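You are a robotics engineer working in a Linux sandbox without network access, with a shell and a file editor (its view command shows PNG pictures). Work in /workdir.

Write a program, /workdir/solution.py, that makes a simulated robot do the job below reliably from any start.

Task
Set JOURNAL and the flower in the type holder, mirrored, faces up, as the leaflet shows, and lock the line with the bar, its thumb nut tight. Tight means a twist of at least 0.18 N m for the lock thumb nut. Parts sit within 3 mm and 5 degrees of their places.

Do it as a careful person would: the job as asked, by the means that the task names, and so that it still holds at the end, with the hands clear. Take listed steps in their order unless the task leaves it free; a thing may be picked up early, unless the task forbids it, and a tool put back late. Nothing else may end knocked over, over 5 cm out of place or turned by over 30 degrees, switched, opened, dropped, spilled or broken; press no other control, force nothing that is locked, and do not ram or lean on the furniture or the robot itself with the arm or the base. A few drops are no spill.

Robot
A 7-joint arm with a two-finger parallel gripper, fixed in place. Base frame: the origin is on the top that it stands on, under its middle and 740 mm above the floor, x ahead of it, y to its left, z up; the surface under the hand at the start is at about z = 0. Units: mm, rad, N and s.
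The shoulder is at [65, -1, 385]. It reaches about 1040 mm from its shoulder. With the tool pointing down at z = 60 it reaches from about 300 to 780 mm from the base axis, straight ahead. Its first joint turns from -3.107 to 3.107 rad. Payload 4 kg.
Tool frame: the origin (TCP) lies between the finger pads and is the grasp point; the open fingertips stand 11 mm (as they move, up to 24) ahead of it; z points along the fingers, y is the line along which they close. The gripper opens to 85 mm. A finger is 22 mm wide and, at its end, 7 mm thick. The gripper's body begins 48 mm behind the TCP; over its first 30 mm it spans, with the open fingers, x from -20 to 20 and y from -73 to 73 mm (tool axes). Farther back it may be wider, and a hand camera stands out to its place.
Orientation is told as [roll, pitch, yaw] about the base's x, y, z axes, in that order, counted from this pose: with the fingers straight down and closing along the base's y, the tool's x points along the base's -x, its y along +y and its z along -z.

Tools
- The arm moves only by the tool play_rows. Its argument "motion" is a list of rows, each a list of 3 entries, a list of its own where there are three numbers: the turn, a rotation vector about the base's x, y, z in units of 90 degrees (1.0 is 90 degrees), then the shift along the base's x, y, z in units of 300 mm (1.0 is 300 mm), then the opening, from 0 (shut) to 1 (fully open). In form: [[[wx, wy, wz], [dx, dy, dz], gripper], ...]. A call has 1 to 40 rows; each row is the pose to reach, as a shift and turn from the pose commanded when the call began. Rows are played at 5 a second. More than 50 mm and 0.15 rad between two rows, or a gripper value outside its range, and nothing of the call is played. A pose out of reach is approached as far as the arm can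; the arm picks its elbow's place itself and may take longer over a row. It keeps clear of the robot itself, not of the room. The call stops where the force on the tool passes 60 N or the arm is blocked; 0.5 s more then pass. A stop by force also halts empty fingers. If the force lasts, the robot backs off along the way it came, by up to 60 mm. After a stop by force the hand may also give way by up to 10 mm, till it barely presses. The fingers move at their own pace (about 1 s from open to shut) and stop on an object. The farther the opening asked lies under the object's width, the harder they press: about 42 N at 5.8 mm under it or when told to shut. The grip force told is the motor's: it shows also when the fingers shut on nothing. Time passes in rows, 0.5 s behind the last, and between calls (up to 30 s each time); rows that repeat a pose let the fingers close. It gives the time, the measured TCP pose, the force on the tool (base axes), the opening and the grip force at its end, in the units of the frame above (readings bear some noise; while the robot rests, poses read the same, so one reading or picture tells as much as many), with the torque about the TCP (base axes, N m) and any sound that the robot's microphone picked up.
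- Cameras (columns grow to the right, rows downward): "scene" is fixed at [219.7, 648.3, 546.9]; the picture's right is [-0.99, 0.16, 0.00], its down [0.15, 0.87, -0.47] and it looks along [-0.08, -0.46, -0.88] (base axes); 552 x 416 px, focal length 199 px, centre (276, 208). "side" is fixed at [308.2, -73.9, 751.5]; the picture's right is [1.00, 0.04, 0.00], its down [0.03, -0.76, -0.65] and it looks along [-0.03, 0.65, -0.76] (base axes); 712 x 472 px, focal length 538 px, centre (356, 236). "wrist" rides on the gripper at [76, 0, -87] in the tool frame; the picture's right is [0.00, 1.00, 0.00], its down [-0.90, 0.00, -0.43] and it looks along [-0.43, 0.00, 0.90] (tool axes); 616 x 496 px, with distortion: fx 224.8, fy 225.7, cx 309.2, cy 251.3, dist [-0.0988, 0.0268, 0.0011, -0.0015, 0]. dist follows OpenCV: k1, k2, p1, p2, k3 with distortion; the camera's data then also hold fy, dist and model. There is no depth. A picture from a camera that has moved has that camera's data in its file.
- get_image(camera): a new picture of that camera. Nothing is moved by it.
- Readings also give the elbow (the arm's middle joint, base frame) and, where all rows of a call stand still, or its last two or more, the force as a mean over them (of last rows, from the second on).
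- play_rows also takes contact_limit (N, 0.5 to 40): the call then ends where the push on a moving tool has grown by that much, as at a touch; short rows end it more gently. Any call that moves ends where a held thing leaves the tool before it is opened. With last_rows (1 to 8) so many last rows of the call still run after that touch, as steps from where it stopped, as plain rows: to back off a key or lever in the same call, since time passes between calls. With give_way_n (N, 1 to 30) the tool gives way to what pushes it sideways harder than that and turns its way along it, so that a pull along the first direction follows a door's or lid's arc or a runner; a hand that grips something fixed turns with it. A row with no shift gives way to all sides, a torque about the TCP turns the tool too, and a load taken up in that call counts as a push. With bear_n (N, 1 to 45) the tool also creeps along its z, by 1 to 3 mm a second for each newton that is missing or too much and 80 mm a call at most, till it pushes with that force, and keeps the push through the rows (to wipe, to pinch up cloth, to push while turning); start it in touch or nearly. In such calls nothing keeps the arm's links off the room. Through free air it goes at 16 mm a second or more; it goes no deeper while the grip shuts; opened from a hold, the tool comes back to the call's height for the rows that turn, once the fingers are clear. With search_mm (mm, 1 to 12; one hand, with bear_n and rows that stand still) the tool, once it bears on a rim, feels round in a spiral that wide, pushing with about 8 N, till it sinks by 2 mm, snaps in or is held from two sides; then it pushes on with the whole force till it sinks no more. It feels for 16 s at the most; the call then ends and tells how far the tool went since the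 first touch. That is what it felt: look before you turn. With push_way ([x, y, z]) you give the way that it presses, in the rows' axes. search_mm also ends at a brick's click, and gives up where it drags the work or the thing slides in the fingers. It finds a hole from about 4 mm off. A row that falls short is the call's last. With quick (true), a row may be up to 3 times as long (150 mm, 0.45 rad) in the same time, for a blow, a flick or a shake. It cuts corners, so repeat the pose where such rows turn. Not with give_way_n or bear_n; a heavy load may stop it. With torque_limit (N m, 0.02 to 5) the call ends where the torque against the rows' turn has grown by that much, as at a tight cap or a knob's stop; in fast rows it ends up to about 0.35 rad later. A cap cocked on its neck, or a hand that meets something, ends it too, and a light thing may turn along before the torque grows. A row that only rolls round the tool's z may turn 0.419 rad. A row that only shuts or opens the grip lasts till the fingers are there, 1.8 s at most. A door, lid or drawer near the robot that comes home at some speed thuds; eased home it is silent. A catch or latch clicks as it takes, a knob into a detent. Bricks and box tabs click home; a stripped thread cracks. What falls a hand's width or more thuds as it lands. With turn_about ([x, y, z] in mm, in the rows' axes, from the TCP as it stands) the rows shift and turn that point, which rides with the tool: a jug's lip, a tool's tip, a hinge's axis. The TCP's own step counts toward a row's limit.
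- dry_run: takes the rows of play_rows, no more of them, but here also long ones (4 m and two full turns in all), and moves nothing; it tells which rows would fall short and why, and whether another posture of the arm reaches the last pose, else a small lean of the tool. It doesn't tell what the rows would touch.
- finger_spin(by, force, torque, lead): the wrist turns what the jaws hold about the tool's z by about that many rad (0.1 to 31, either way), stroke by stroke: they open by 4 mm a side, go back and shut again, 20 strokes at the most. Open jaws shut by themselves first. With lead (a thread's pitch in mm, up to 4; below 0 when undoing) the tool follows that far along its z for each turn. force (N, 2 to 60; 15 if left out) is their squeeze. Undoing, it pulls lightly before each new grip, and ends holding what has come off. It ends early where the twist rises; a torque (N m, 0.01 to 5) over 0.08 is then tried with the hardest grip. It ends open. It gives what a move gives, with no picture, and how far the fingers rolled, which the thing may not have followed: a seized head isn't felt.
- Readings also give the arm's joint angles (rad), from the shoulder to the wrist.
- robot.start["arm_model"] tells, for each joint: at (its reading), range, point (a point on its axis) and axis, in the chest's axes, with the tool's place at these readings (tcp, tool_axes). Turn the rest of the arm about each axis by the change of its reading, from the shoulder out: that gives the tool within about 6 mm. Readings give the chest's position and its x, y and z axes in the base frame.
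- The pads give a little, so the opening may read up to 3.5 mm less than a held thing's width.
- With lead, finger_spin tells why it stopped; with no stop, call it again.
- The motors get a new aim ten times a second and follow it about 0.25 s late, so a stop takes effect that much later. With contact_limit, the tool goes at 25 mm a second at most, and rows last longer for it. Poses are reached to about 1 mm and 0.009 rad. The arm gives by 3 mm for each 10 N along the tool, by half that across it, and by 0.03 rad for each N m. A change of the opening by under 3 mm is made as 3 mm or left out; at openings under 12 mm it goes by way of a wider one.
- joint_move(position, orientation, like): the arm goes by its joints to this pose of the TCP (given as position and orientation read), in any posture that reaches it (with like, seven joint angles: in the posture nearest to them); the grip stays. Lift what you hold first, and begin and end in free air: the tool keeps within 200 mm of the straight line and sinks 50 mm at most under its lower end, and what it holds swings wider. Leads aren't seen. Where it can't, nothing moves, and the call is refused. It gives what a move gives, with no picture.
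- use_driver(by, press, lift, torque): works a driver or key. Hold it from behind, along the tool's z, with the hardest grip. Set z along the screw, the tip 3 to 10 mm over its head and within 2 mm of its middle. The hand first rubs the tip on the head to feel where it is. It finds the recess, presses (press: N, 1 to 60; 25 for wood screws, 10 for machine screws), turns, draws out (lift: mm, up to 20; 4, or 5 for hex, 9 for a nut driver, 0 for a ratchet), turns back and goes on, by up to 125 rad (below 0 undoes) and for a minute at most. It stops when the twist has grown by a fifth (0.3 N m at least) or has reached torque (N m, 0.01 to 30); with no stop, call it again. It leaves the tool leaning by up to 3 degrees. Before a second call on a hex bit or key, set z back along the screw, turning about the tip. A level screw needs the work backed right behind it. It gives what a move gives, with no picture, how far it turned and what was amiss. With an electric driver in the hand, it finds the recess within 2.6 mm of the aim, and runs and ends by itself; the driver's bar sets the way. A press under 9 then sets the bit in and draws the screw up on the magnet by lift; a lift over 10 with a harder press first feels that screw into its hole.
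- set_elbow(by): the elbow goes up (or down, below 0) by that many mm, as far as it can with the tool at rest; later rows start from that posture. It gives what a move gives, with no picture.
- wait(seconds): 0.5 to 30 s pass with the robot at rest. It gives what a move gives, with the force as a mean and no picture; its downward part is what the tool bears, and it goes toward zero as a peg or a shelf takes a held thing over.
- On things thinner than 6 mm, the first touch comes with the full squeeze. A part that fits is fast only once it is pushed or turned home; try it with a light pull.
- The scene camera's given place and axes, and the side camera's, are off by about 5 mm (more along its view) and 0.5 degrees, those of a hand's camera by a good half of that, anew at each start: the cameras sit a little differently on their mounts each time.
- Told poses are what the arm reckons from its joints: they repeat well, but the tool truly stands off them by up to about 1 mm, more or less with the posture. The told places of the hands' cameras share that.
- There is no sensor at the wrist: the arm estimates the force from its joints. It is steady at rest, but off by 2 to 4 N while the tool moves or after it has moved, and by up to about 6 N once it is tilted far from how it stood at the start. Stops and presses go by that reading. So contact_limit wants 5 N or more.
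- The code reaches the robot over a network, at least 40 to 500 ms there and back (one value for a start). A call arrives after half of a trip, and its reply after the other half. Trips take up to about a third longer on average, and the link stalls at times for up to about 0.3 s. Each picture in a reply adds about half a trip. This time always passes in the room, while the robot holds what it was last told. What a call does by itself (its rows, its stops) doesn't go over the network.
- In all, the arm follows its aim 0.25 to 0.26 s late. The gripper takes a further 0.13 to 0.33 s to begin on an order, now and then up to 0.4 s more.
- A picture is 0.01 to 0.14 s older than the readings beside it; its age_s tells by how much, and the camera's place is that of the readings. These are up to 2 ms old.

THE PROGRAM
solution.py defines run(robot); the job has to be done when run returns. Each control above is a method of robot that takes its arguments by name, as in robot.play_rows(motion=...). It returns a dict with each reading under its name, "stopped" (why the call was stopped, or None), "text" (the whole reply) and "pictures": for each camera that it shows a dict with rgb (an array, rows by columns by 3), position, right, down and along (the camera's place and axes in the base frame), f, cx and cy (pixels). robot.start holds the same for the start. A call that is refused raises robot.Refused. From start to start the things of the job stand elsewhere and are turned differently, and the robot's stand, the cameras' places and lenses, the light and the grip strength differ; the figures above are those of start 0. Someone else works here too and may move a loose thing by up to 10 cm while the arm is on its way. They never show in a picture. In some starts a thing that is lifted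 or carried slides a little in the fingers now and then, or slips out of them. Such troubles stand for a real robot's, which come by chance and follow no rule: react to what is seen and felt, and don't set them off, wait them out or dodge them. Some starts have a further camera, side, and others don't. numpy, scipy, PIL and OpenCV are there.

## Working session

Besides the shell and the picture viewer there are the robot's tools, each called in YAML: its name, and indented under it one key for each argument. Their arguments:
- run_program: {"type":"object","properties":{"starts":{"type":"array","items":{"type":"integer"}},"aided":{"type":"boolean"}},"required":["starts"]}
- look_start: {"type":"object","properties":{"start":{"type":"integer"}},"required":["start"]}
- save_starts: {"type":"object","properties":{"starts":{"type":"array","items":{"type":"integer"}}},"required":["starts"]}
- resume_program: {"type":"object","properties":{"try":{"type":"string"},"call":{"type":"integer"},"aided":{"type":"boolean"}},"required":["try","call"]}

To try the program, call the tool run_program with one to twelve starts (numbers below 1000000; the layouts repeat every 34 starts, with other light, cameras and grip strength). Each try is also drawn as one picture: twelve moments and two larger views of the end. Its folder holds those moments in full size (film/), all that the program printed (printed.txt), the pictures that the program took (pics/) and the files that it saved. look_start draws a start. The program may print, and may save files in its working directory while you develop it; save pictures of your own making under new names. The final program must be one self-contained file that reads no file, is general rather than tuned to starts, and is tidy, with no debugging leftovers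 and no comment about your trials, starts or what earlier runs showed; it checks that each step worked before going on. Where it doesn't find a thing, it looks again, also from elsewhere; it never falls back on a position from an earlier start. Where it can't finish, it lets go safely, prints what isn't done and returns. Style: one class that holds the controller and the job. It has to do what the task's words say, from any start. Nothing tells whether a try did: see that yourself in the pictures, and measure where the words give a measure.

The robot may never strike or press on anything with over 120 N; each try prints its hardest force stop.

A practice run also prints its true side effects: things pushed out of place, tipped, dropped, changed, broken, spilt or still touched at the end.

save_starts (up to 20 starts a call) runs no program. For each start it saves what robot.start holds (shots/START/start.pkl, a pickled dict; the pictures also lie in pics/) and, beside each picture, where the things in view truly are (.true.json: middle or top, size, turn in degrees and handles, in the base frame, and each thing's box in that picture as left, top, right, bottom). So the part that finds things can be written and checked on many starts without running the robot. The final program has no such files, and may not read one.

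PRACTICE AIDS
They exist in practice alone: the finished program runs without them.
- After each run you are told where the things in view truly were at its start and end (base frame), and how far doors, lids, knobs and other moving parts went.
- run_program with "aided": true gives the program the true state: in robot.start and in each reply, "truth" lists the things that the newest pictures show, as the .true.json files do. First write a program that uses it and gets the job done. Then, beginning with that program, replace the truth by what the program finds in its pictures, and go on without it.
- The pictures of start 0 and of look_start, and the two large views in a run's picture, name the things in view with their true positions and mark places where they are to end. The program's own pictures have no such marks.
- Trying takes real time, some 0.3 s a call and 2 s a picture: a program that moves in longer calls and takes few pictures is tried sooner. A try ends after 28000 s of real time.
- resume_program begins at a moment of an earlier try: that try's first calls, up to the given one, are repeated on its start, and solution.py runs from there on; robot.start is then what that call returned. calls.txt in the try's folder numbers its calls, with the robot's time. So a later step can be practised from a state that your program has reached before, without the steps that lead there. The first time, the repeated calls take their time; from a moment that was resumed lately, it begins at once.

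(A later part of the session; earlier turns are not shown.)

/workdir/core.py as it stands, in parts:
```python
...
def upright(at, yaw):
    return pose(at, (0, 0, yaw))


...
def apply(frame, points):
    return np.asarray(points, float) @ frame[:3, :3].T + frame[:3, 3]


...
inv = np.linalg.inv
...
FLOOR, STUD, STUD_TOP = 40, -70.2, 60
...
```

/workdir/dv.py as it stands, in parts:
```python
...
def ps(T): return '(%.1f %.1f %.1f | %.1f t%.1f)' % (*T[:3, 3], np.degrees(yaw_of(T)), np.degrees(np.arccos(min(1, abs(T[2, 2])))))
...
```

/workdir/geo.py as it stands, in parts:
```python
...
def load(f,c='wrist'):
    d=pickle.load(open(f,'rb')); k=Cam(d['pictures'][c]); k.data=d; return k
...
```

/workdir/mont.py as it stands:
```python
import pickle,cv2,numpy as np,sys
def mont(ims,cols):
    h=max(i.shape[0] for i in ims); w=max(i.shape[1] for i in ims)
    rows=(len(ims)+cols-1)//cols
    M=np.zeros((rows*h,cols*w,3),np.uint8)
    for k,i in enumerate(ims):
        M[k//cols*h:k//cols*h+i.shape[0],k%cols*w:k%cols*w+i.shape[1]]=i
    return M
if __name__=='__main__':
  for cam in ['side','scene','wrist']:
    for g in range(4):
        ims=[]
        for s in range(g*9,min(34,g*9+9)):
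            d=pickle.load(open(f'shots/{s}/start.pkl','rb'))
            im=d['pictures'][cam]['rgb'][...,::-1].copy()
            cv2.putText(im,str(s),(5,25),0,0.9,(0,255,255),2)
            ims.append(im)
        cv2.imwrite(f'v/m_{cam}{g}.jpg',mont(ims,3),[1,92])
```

View /workdir/v/a.png

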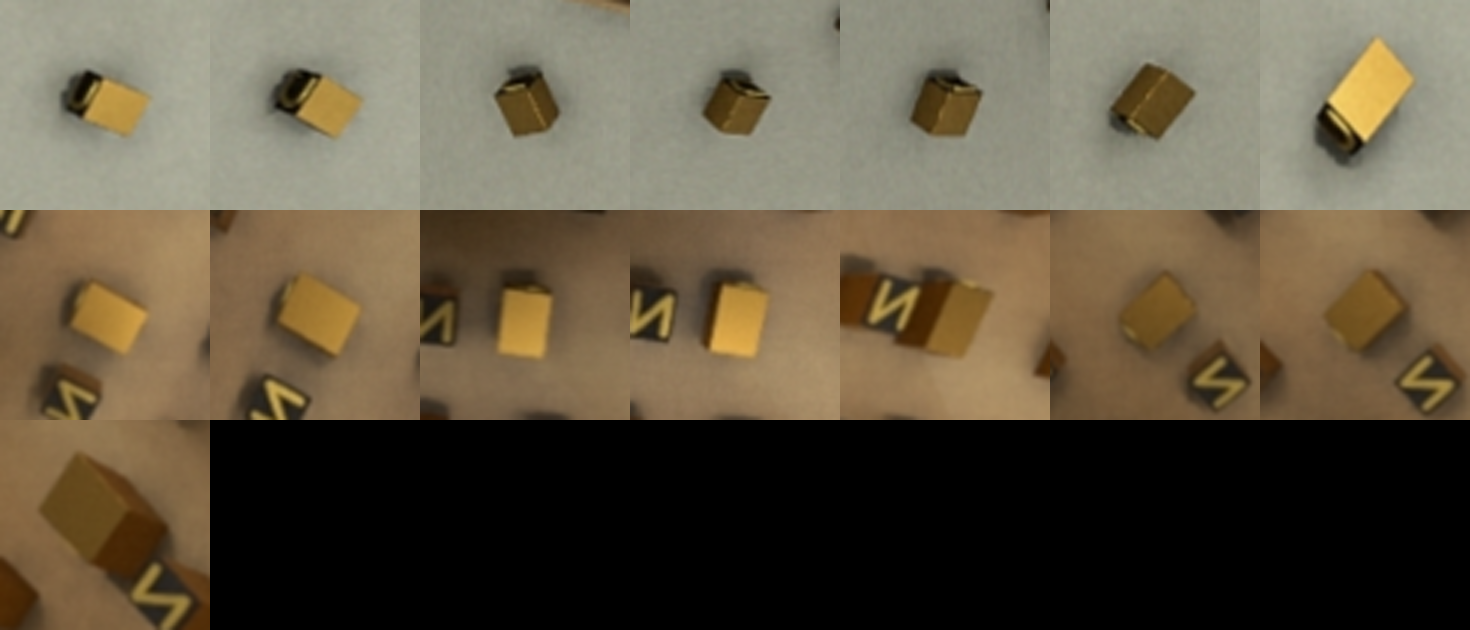

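```bash
cd /workdir && sed -n '/===== nut/,$p' runs/015_start2/log.txt | cut -c1-330; echo; sed -n '/===== bar/,/===== nut/p' runs/015_start14/log.txt | grep -v '^[0-9]* [0-9]*s  \(travel\|set_grip\)' | cut -c1-200; grep finger_spin runs/015_start26/log.txt | cut -c1-500
```

```text
===== nut
   PLAN nut lean -0.30 turn 15 STAGE
201 304s  travel [252.9, 38.1, 107.5] e[-0.4 -0.5 -0.3] F [0.2, 0.6, 1.5] o 40.5 0.1 j7 0.1 
202 pic 49 sight
   SIGHT nut True [0.94] (-142.0 -219.2 0.1|-0.0 t0.0) TRUE (-142.8 -219.3 0.1|86.0 t0.0) tilt 0
203 307s  feel<pick [266.1, 40.5, 66.7] e[ 0.4  0.2 -0.3] F [-0.4, -0.5, 1.2] o 40.5 0.1 j7 0.1 
204 310s  feel<pick [254.7, 37.6, 29.1] e[0.5 0.4 0.3] F [-0.3, 0.0, 1.7] o 40.5 0.1 j7 0.1 
205 311s  set_grip<pick [254.8, 37.6, 29.2] e[0.6 0.4 0.4] F [0.3, -0.3, 1.9] o 24.3 27.4 j7 0.1 
206 315s  travel<carry [425.2, 64.9, 53.6] e[-0.3 -0.2 -0.2] F [-0.6, -0.7, 0.9] o 24.3 27.7 j7 0.1 
207 318s  feel<lower [425.7, 65.1, 29.1] e[0.2 0.  3.3] F [0.1, 0.1, 2.2] o 24.3 27.7 j7 0.1 ["stopped in row 11: the force on the tool changed by as much as was asked; the commanded pose now lies on the row's line, as far along as the tool got"]
208 319s  lower<stage [425.7, 65.1, 29.2] e[ 0.2  0.  -0.1] F [-0.2, 0.2, 1.9] o 24.3 27.6 j7 0.1 
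   LOWER 0.3
209 320s  set_grip<let_go [425.7, 65.2, 29.1] e[ 0.2  0.1 -0.2] F [-0.1, 0.2, 1.6] o 34.3 0.2 j7 0.1 
210 322s  let_go<stage [433.0, 66.3, 103.2] e[ 0.3 -0.1  0. ] F [-0.2, 0.0, 1.3] o 34.3 0.1 j7 0.1 
   PLAN nut lean 0.00 turn 15 fits
212 324s  travel [401.0, 60.5, 102.1] e[ 0.6 -0.1 -0. ] F [-1.2, 0.2, 0.0] o 40.5 0.0 j7 0.1 
213 pic 50 sight
   SIGHT nut True [0.95] (28.6 -191.3 0.1|-4.9 t0.0) TRUE (28.3 -191.4 0.1|81.0 t0.0) tilt 0
214 326s  feel<pick [424.7, 65.0, 66.2] e[ 0.4 -0.1 -0.4] F [-1.4, -1.2, 1.8] o 40.5 0.0 j7 0.1 
215 329s  feel<pick [424.3, 65.3, 26.8] e[-0.   0.2  0.2] F [-0.7, -1.6, -0.5] o 40.5 0.1 j7 0.1 
216 331s  set_grip<pick [424.3, 65.3, 27.0] e[-0.   0.2  0.4] F [-0.6, -1.4, -0.2] o 24.3 27.8 j7 0.1 
217 334s  travel<carry [325.2, 256.6, 95.5] e[-0.3  0.2 -0.1] F [-1.7, -1.5, 0.4] o 24.3 27.8 j7 -0.5 
218 pic 51 gauge<set_nut
   GAUGE nut [0.95] (-71.0 0.3 69.0|-0.1 t0.3) held [-0.39 -0.   26.61] TRUE (-71.7 -0.4 69.1|72.0 t0.0) tilt 0
219 336s  set_nut [325.7, 256.9, 90.2] e[-0.1  0.5 -0.3] F [-1.3, -2.1, -0.2] o 24.3 27.3 j7 -0.5 
220 337s  feel<lower [325.6, 256.1, 82.0] e[-0.2 -0.3  2.5] F [-0.9, -0.6, 1.0] o 24.3 27.7 j7 -0.5 ["stopped in row 5: the force on the tool changed by as much as was asked; the commanded pose now lies on the row's line, as far along as the tool got"]
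221 338s  lower<set_nut [325.6, 256.1, 82.0] e[-0.2 -0.3 -0.2] F [-0.9, -0.6, 1.1] o 24.3 28.2 j7 -0.5 
   LOWER -4.5
222 399s finger_spin screw<set_nut [325.6, 256.4, 79.9]  F [-0.8, -0.9, 0.1] o 37.5 0.1 j7 -0.6 ['fingers rolled: 12.601', 'strokes: 6']
223 401s  screw<set_nut [325.8, 256.2, 77.7] e[-0.  -0.2 -0.2] F [1.0, -1.2, 0.3] o 42.4 0.1 j7 -0.6 
224 461s finger_spin screw<set_nut [324.5, 256.2, 75.1]  F [0.7, -0.3, 0.7] o 37.5 0.0 j7 -0.6 ['fingers rolled: 12.601', 'strokes: 6']
225 462s  screw<set_nut [326.1, 256.5, 78.3] e[0.3 0.1 0.4] F [-0.1, -0.1, 0.3] o 42.4 0.0 j7 -0.6 
226 523s finger_spin screw<set_nut [325.3, 256.1, 75.0]  F [0.1, -0.6, 0.5] o 37.5 0.0 j7 -0.6 ['fingers rolled: 12.601', 'strokes: 6']
227 525s  screw<set_nut [325.0, 257.0, 78.3] e[-0.8  0.6  0.4] F [-0.6, -0.7, 1.3] o 42.4 0.1 j7 -0.6 
228 552s finger_spin screw<set_nut [325.4, 256.3, 77.8]  F [0.4, -0.8, 1.0] o 36.7 0.0 j7 -1.9 ['fingers rolled: 1.658', 'strokes: 4', 'stopped: the twist at the wrist rose to the torque asked for']
229 553s  set_grip<screw [325.4, 256.2, 77.8] e[ 0.  -0.1  0. ] F [0.6, -0.9, 1.2] o 41.6 0.1 j7 -1.9 
230 555s  screw<set_nut [325.2, 255.9, 153.1] e[-0.2 -0.4  0.3] F [-0.4, 0.0, 0.1] o 41.6 0.1 j7 -2.1 
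   PLAN nut lean 0.00 turn 30 fits
232 560s  travel [304.0, 244.2, 150.5] e[ 0.2  0.3 -0. ] F [0.0, -1.1, 0.5] o 41.6 0.1 j7 -0.2 
233 pic 52 sight
   SIGHT nut True [0.86] (-69.8 -0.1 49.0|0.0 t0.0) TRUE (-70.7 -0.4 49.1|53.0 t0.0) tilt 0
   SET_PART nut done
234 562s  travel [302.9, 244.5, 220.0] e[-1.   0.5  0. ] F [-0.1, -0.4, 0.9] o 41.6 0.0 j7 -0.3 
END ['J', 'O', 'U', 'R', 'N', 'A', 'L', 'flower', 'bar', 'nut'] cpu 25

===== bar
   PLAN bar lean 0.00 turn 0 STAGE
170 pic 43 sight
   SIGHT bar True [0.98, 0.95] (-167.8 -156.7 -0.0|-163.7 t0.0) TRUE (-168.5 -156.6 -0.0|-163.2 t0.0) tilt 0
171 241s  feel<pick [579.8, 441.3, 67.4] e[ 0.4 -0.4 -0.3] F [0.0, 2.0, 1.2] o 33.2 0.1 j7 0.5 
172 244s  feel<pick [579.1, 441.7, 27.7] e[-0.3  0.  -0. ] F [0.1, 1.8, 3.0] o 33.2 0.0 j7 0.5 
175 254s  feel<lower [440.0, 365.4, 28.1] e[0.  0.4 3.4] F [-0.4, 1.9, 1.2] o 16.8 24.8 j7 -1.6 ["stopped in row 11: the force on the tool changed by as much as was asked; the commanded pose now lies 
176 255s  lower<stage [440.0, 365.4, 28.1] e[ 0.   0.4 -0.2] F [-0.2, 1.9, 0.8] o 16.8 24.6 j7 -1.6 
   LOWER 0.4
178 258s  let_go<stage [439.9, 364.6, 103.3] e[-0.1 -0.4 -0. ] F [0.1, 2.2, -0.7] o 26.5 0.0 j7 -1.7 
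   PLAN bar lean 0.00 turn 180 fits
181 pic 44 sight
   SIGHT bar True [0.97, 0.95] (-15.8 -202.8 -0.0|43.7 t0.0) TRUE (-16.6 -201.5 -0.0|43.8 t0.0) tilt 0
182 267s  feel<pick [439.6, 366.2, 67.5] e[ 0.  -0.1 -0.2] F [-1.4, 0.8, 1.1] o 32.3 0.1 j7 0.9 
183 270s  feel<pick [439.2, 366.4, 27.2] e[-0.4  0.1 -0.5] F [-1.9, 0.6, 1.1] o 32.3 0.2 j7 0.9 
186 pic 45 gauge<set_bar
   GAUGE bar [0.87] (-59.7 -0.1 67.5|0.0 t0.2) held [-0.24 -0.   27.73] TRUE (-59.8 0.8 68.0|-0.2 t0.0) tilt 0
187 276s  set_bar [614.7, 254.6, 92.4] e[-0.2 -0.5 -0.4] F [0.6, 0.5, -0.4] o 16.8 24.6 j7 0.6 
188 279s  feel<lower [615.4, 255.0, 67.6] e[ 0.5 -0.1  2.8] F [0.6, 0.7, 1.8] o 16.8 24.8 j7 0.6 ["stopped in row 11: the force on the tool changed by as much as was asked; the commanded pose now lies
189 280s  lower<set_bar [615.4, 255.0, 67.6] e[ 0.5 -0.1 -0.2] F [0.3, 0.9, 1.6] o 16.8 25.0 j7 0.6 
   LOWER -0.2
191 282s  let_go<set_bar [614.9, 255.2, 142.7] e[-0.   0.1 -0.1] F [-0.8, -0.2, 0.8] o 26.5 0.0 j7 0.6 
   PLAN bar lean 0.00 turn 180 fits
194 pic 46 sight
   SIGHT bar True [0.86, 0.82] (-59.5 0.1 40.0|-0.2 t0.0) TRUE (-61.2 0.8 40.0|-0.2 t0.0) tilt 0
   SET_PART bar done
===== nut
229 461s finger_spin screw<set_nut [374.2, 156.2, 80.2]  F [0.4, 1.5, -1.0] o 37.2 0.1 j7 -2.5 ['fingers rolled: 12.601', 'strokes: 5']
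231 525s finger_spin screw<set_nut [374.2, 156.0, 77.2]  F [-0.4, 2.1, -0.4] o 38.0 0.0 j7 -2.8 ['fingers rolled: 12.217', 'strokes: 5']
233 588s finger_spin screw<set_nut [375.0, 155.9, 77.2]  F [-1.2, 0.9, -0.3] o 37.6 0.0 j7 -2.9 ['fingers rolled: 12.217', 'strokes: 5']
235 625s finger_spin screw<set_nut [367.0, 180.3, 73.7]  F [-0.8, 1.1, -0.5] o 0.0 25.9 j7 -0.0 ['fingers rolled: 0.716', 'strokes: 1', 'stopped: the grip shut on nothing']
237 640s finger_spin screw<set_nut [375.7, 155.7, 78.3]  F [-0.9, 1.2, -0.4] o 37.2 0.1 j7 0.4 ['fingers rolled: 0.192', 'strokes: 2', 'stopped: the twist at the wrist rose to the torque asked for']
```

```bash
cd /workdir && sed -n '/===== nut/,$p' runs/015_start26/log.txt | tail -22| cut -c1-420; sed -n '/===== nut/,$p' runs/015_start1/log.txt | tail -16| cut -c1-420; tail -12 runs/015_start26/calls.txt | cut -c1-300
```

```text
226 407s  set_nut [374.8, 156.2, 90.5] e[ 0.3  0.4 -0.1] F [0.3, 0.6, 1.5] o 24.4 31.7 j7 -0.2 
227 409s  feel<lower [374.4, 155.8, 81.9] e[-0.1  0.   2.3] F [-0.1, 0.3, 1.7] o 24.4 32.0 j7 -0.2 ["stopped in row 5: the force on the tool changed by as much as was asked; the commanded pose now lies on the row's line, as far along as the tool got"]
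228 410s  lower<set_nut [374.4, 155.8, 82.0] e[-0.1  0.  -0.1] F [-0.1, 0.4, 1.5] o 24.4 31.1 j7 -0.2 
   LOWER -4.7
229 461s finger_spin screw<set_nut [374.2, 156.2, 80.2]  F [0.4, 1.5, -1.0] o 37.2 0.1 j7 -2.5 ['fingers rolled: 12.601', 'strokes: 5']
230 464s  screw<set_nut [374.1, 156.1, 79.0] e[-0.4  0.3  1. ] F [-0.4, 0.3, -0.7] o 42.4 0.1 j7 -3.1 ['out of reach, approached as far as the arm can: row 7 (row 7: joint 7 at its end (1 is at the shoulder); short by 0.0 mm and 0.122 rad)']
231 525s finger_spin screw<set_nut [374.2, 156.0, 77.2]  F [-0.4, 2.1, -0.4] o 38.0 0.0 j7 -2.8 ['fingers rolled: 12.217', 'strokes: 5']
232 528s  screw<set_nut [372.2, 156.0, 77.9] e[-2.3  0.2 -0.1] F [-1.1, 1.0, -0.3] o 42.8 0.1 j7 -3.1 ['out of reach, approached as far as the arm can: row 4 (row 4: joint 7 at its end (1 is at the shoulder); short by 2.0 mm and 0.157 rad)']
233 588s finger_spin screw<set_nut [375.0, 155.9, 77.2]  F [-1.2, 0.9, -0.3] o 37.6 0.0 j7 -2.9 ['fingers rolled: 12.217', 'strokes: 5']
234 590s  screw<set_nut [375.3, 155.7, 76.8] e[ 0.8 -0.1 -1.2] F [-2.0, 0.1, 0.0] o 42.4 0.1 j7 -3.1 ['out of reach, approached as far as the arm can: row 3 (row 3: joint 7 at its end (1 is at the shoulder); short by 0.0 mm and 0.087 rad)']
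235 625s finger_spin screw<set_nut [367.0, 180.3, 73.7]  F [-0.8, 1.1, -0.5] o 0.0 25.9 j7 -0.0 ['fingers rolled: 0.716', 'strokes: 1', 'stopped: the grip shut on nothing']
236 627s  screw<set_nut [375.2, 156.2, 78.1] e[0.7 0.4 0.1] F [-0.7, 1.5, -0.8] o 42.8 0.4 j7 0.8 
237 640s finger_spin screw<set_nut [375.7, 155.7, 78.3]  F [-0.9, 1.2, -0.4] o 37.2 0.1 j7 0.4 ['fingers rolled: 0.192', 'strokes: 2', 'stopped: the twist at the wrist rose to the torque asked for']
238 642s  set_grip<screw [375.7, 155.7, 78.3] e[0. 0. 0.] F [-0.7, 1.1, -0.4] o 42.4 0.0 j7 0.4 
239 643s  screw<set_nut [375.4, 155.6, 153.1] e[-0.3 -0.1 -0.2] F [-0.2, 0.8, -0.1] o 42.4 0.0 j7 0.2 
   PLAN nut lean 0.00 turn 30 fits
241 646s  travel [352.8, 143.5, 150.7] e[-0.1  0.2  0.1] F [-0.5, 1.1, -1.6] o 39.2 0.2 j7 1.0 
242 pic 57 sight
   SIGHT nut True [0.84] (-70.1 -0.2 49.0|0.0 t0.0) TRUE (-69.8 0.2 49.0|-122.8 t0.0) tilt 0
   SET_PART nut done
243 648s  travel [352.6, 143.1, 219.8] e[-0.3 -0.3 -0.2] F [-0.2, -0.1, -1.6] o 39.2 0.1 j7 0.8 
END ['J', 'O', 'U', 'R', 'N', 'A', 'L', 'flower', 'bar', 'nut'] cpu 66
221 474s finger_spin screw<set_nut [375.0, 205.8, 79.0]  F [0.3, -0.8, -0.8] o 37.6 0.0 j7 -2.7 ['fingers rolled: 12.601', 'strokes: 5']
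222 476s  screw<set_nut [375.4, 206.0, 78.9] e[ 0.2 -0.1  0.9] F [-0.1, -0.6, -2.4] o 42.8 0.1 j7 -3.1 ['out of reach, approached as far as the arm can: row 5 (row 5: joint 7 at its end (1 is at the shoulder); short by 0.0 mm and 0.087 rad)']
223 536s finger_spin screw<set_nut [374.9, 206.7, 75.1]  F [-0.3, -1.8, 0.0] o 36.8 0.0 j7 -2.9 ['fingers rolled: 12.217', 'strokes: 5']
224 539s  screw<set_nut [373.5, 204.6, 75.6] e[-1.7 -1.5 -2.4] F [-0.6, -2.0, -2.3] o 42.8 0.1 j7 -3.1 ['out of reach, approached as far as the arm can: row 4 (row 4: joint 7 at its end (1 is at the shoulder); short by 2.0 mm and 0.14 rad)']
225 600s finger_spin screw<set_nut [375.0, 205.8, 74.6]  F [-1.0, -1.5, 0.1] o 37.6 0.0 j7 -2.9 ['fingers rolled: 12.217', 'strokes: 5']
226 602s  screw<set_nut [375.1, 205.6, 74.6] e[-0.1 -0.5 -3.4] F [-0.5, -0.9, -0.1] o 42.4 0.0 j7 -3.1 ['out of reach, approached as far as the arm can: row 3 (row 3: joint 7 at its end (1 is at the shoulder); short by 0.0 mm and 0.07 rad)']
227 656s finger_spin screw<set_nut [375.3, 205.7, 75.1]  F [0.1, -0.8, -1.5] o 37.6 0.0 j7 -0.3 ['fingers rolled: 2.775', 'strokes: 6', 'stopped: the twist at the wrist rose to the torque asked for']
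228 658s  set_grip<screw [375.3, 205.7, 75.1] e[0. 0. 0.] F [0.0, -0.8, -1.4] o 42.4 0.0 j7 -0.3 
229 659s  screw<set_nut [375.1, 205.7, 150.0] e[-0.2  0.  -0.1] F [-0.3, -2.8, -1.6] o 42.4 0.0 j7 -0.5 
   PLAN nut lean 0.00 turn 30 fits
231 663s  travel [353.0, 193.6, 150.1] e[ 0.4 -0.  -0.5] F [0.8, -0.7, -1.4] o 39.7 0.1 j7 0.4 
232 pic 56 sight
   SIGHT nut True [0.86] (-70.2 -0.5 49.0|-0.0 t0.0) TRUE (-69.4 -0.1 49.0|-75.1 t0.0) tilt 0
   SET_PART nut done
233 665s  travel [353.0, 193.2, 220.4] e[ 0.3 -0.4  0.4] F [-0.3, -2.1, 0.6] o 39.7 0.0 j7 0.3 
END ['J', 'O', 'U', 'R', 'N', 'A', 'L', 'flower', 'bar', 'nut'] cpu 89
232 527.6 s play_rows
233 587.7 s finger_spin
234 589.7 s play_rows
235 625.2 s finger_spin
236 627.4 s play_rows
237 640.2 s finger_spin
238 641.6 s play_rows
239 643.2 s play_rows
240 643.8 s dry_run
241 646.2 s play_rows
242 646.5 s get_image
243 648.1 s play_rows
```

```bash
cd /workdir && cat > t10.py <<'E'
from dv import *
A=pickle.load(open('all.pkl','rb'))
print(type(A), len(A)); k=list(A)[0] if isinstance(A,dict) else 0
a=A[k]; print(type(a)); print(str(a)[:1500])
E
python t10.py; sed -n 1,30p data.py; cat runs/015_start2/printed.txt | head; ls runs/015_start2 | grep -v pkl
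```

```text
<class 'dict'> 34
<class 'dict'>
{'letter j type': {'name': 'letter j type', 'centre': [385.0, 717.0, 17.0], 'size': [11.0, 17.0, 23.0], 'yaw': 30.0, 'tilt': 0, 'foot_top_z': [5.0, 28.0], 'box': [197, 360, 209, 374]}, 'letter o type': {'name': 'letter o type', 'centre': [369.0, 653.0, 17.0], 'size': [17.0, 17.0, 23.0], 'yaw': 30.0, 'tilt': 0, 'foot_top_z': [5.0, 28.0], 'box': [204, 324, 216, 337]}, 'letter u type': {'name': 'letter u type', 'centre': [353.0, 588.0, 17.0], 'size': [15.0, 17.0, 23.0], 'yaw': 30.0, 'tilt': 0, 'foot_top_z': [5.0, 28.0], 'box': [211, 293, 222, 303]}, 'letter r type': {'name': 'letter r type', 'centre': [409.0, 676.0, 17.0], 'size': [14.0, 17.0, 23.0], 'yaw': 30.0, 'tilt': 0, 'foot_top_z': [5.0, 28.0], 'box': [185, 339, 198, 353]}, 'letter n type': {'name': 'letter n type', 'centre': [329.0, 630.0, 17.0], 'size': [16.0, 17.0, 23.0], 'yaw': 30.0, 'tilt': 0, 'foot_top_z': [5.0, 28.0], 'box': [222, 310, 233, 321]}, 'letter a type': {'name': 'letter a type', 'centre': [265.0, 649.0, 17.0], 'size': [18.0, 17.0, 23.0], 'yaw': 30.0, 'tilt': 0, 'foot_top_z': [5.0, 28.0], 'box': [250, 313, 261, 326]}, 'letter l type': {'name': 'letter l type', 'centre': [289.0, 607.0, 17.0], 'size': [12.0, 17.0, 23.0], 'yaw': 30.0, 'tilt': 0, 'foot_top_z': [5.0, 28.0], 'box': [239, 297, 248, 306]}, 'flower type': {'name': 'flower type', 'centre': [393.0, 611.0, 17.0], 'size': [19.0, 17.0, 23.0], 'yaw': 30.0, 'tilt': 0, 'foot_top_z': [5.0, 28.0], 'box': [193, 306, 206, 318]}, 'lock bar': {'name': 'lock bar'
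import glob,pickle,re,numpy as np
def rdir(s):
    return sorted(glob.glob(f'/workdir/runs/00[789]_start{s}'))[0]
def survey(s):
    return [pickle.load(open(f'{rdir(s)}/s{i}.pkl','rb')) for i in range(3)]
def truth_of(s):
    T={}
    for d in survey(s):
        for t in d.get('truth',[]): T[t['name']]=t
    return T
calls.txt
film
film.png
log.txt
pics
printed.txt
solution.py
```

```bash
cd /workdir && cat > t10.py <<'E'
from dv import *
import os
A=pickle.load(open('all.pkl','rb'))
print(list(A)[:3],[k for k in A[list(A)[0]] if 'type' not in k or 'case' in k or 'holder' in k])
for d in sorted(glob.glob('runs/01[35]*')):
    s=int(d.split('start')[1]); fs=sorted(glob.glob(d+'/v*.pkl')); v=pickle.load(open(fs[-1],'rb')); H=v.get('holder')
    if H is None: continue
    T=A.get(s%34) or A[s%34+34]; L=T['leaflet']; P=inv(H)@upright(L['centre'],np.radians(L['yaw']))
    print(s,ps(H),'leaflet',ps(P),L['size'],'stud in leaflet',apply(inv(P),(STUD,0,0))[:2],'J',apply(inv(P),(87,0,0))[:2])
E
python t10.py
```

```text
[0, 1, 2] ['lock bar', 'lock thumb nut', 'leaflet', 'type case', 'foil proof board', 'cotton reel']
101 (256.0 -395.4 0.1 | -89.7 t0.0) leaflet (111.0 311.5 132.9 | -1.3 t0.0) [420.0, 193.0, 265.0] stud in leaflet [-174.3 -315.4] J [ -17.13 -311.95]
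68 (98.6 460.4 -0.0 | 45.3 t0.0) leaflet (80.4 239.5 133.0 | 7.7 t0.0) [420.0, 193.0, 265.0] stud in leaflet [-181.36 -217.12] J [ -25.58 -238.17]
70 (394.3 256.0 -0.0 | 0.2 t0.0) leaflet (105.5 228.6 133.0 | 9.8 t0.0) [420.0, 193.0, 265.0] stud in leaflet [-212.01 -195.35] J [ -57.11 -222.1 ]
71 (494.2 256.0 -0.0 | -0.5 t0.0) leaflet (-30.5 280.7 133.0 | 3.5 t0.0) [420.0, 193.0, 265.0] stud in leaflet [ -56.58 -277.8 ] J [ 100.33 -287.31]
73 (495.2 207.8 0.0 | 0.6 t0.0) leaflet (48.6 266.7 133.0 | -14.6 t0.0) [420.0, 193.0, 265.0] stud in leaflet [ -47.71 -288.04] J [ 104.41 -248.41]
77 (394.7 255.7 -0.0 | 0.1 t0.0) leaflet (-16.3 282.4 133.0 | 4.9 t0.0) [420.0, 193.0, 265.0] stud in leaflet [ -77.88 -276.72] J [  78.74 -290.18]
78 (444.7 256.8 -0.0 | 0.0 t0.0) leaflet (83.5 301.2 133.0 | -12.0 t0.0) [420.0, 193.0, 265.0] stud in leaflet [ -87.5  -326.58] J [  66.25 -293.8 ]
79 (275.7 355.4 0.0 | 45.4 t0.0) leaflet (-7.0 237.2 133.0 | -11.4 t0.0) [420.0, 193.0, 265.0] stud in leaflet [ -15.22 -244.97] J [ 138.89 -213.98]
82 (573.0 211.7 -0.0 | -135.1 t0.0) leaflet (-22.4 328.6 133.0 | 7.1 t0.0) [420.0, 193.0, 265.0] stud in leaflet [ -87.79 -320.21] J [  68.22 -339.51]
84 (545.2 -44.1 0.0 | 0.1 t0.0) leaflet (132.3 323.9 133.0 | 6.9 t0.0) [420.0, 193.0, 265.0] stud in leaflet [-240.   -297.19] J [ -83.93 -316.08]
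96 (445.1 256.3 0.0 | 0.2 t0.0) leaflet (-11.1 296.8 133.0 | -5.2 t0.0) [420.0, 193.0, 265.0] stud in leaflet [ -32.05 -300.88] J [ 124.51 -286.69]
99 (345.1 155.8 -0.0 | -0.1 t0.0) leaflet (16.2 324.3 133.0 | 5.1 t0.0) [420.0, 193.0, 265.0] stud in leaflet [-115.   -315.26] J [  41.57 -329.3 ]
0 (98.7 460.9 0.0 | 44.8 t0.0) leaflet (78.0 239.8 133.0 | 8.2 t0.0) [420.0, 193.0, 265.0] stud in leaflet [-180.81 -216.29] J [ -25.21 -238.66]
1 (444.4 206.2 -0.0 | 0.1 t0.0) leaflet (14.9 250.7 133.0 | -7.1 t0.0) [420.0, 193.0, 265.0] stud in leaflet [ -53.56 -259.31] J [ 102.45 -239.96]
14 (572.2 212.2 0.0 | -134.8 t0.0) leaflet (-21.4 329.5 133.0 | 6.8 t0.0) [420.0, 193.0, 265.0] stud in leaflet [ -87.67 -321.36] J [  68.41 -340.07]
2 (395.7 256.4 -0.1 | 0.0 t0.0) leaflet (103.4 228.5 133.1 | 10.0 t0.0) [420.0, 193.0, 265.0] stud in leaflet [-210.6  -195.01] J [ -55.78 -222.24]
26 (444.8 155.6 -0.0 | -0.2 t0.0) leaflet (108.3 292.8 133.0 | 4.2 t0.0) [420.0, 193.0, 265.0] stud in leaflet [-199.34 -278.99] J [ -42.56 -290.44]
28 (445.2 255.3 0.0 | -0.0 t0.0) leaflet (-12.2 297.7 133.0 | -5.0 t0.0) [420.0, 193.0, 265.0] stud in leaflet [ -31.88 -301.6 ] J [ 124.73 -287.94]
```

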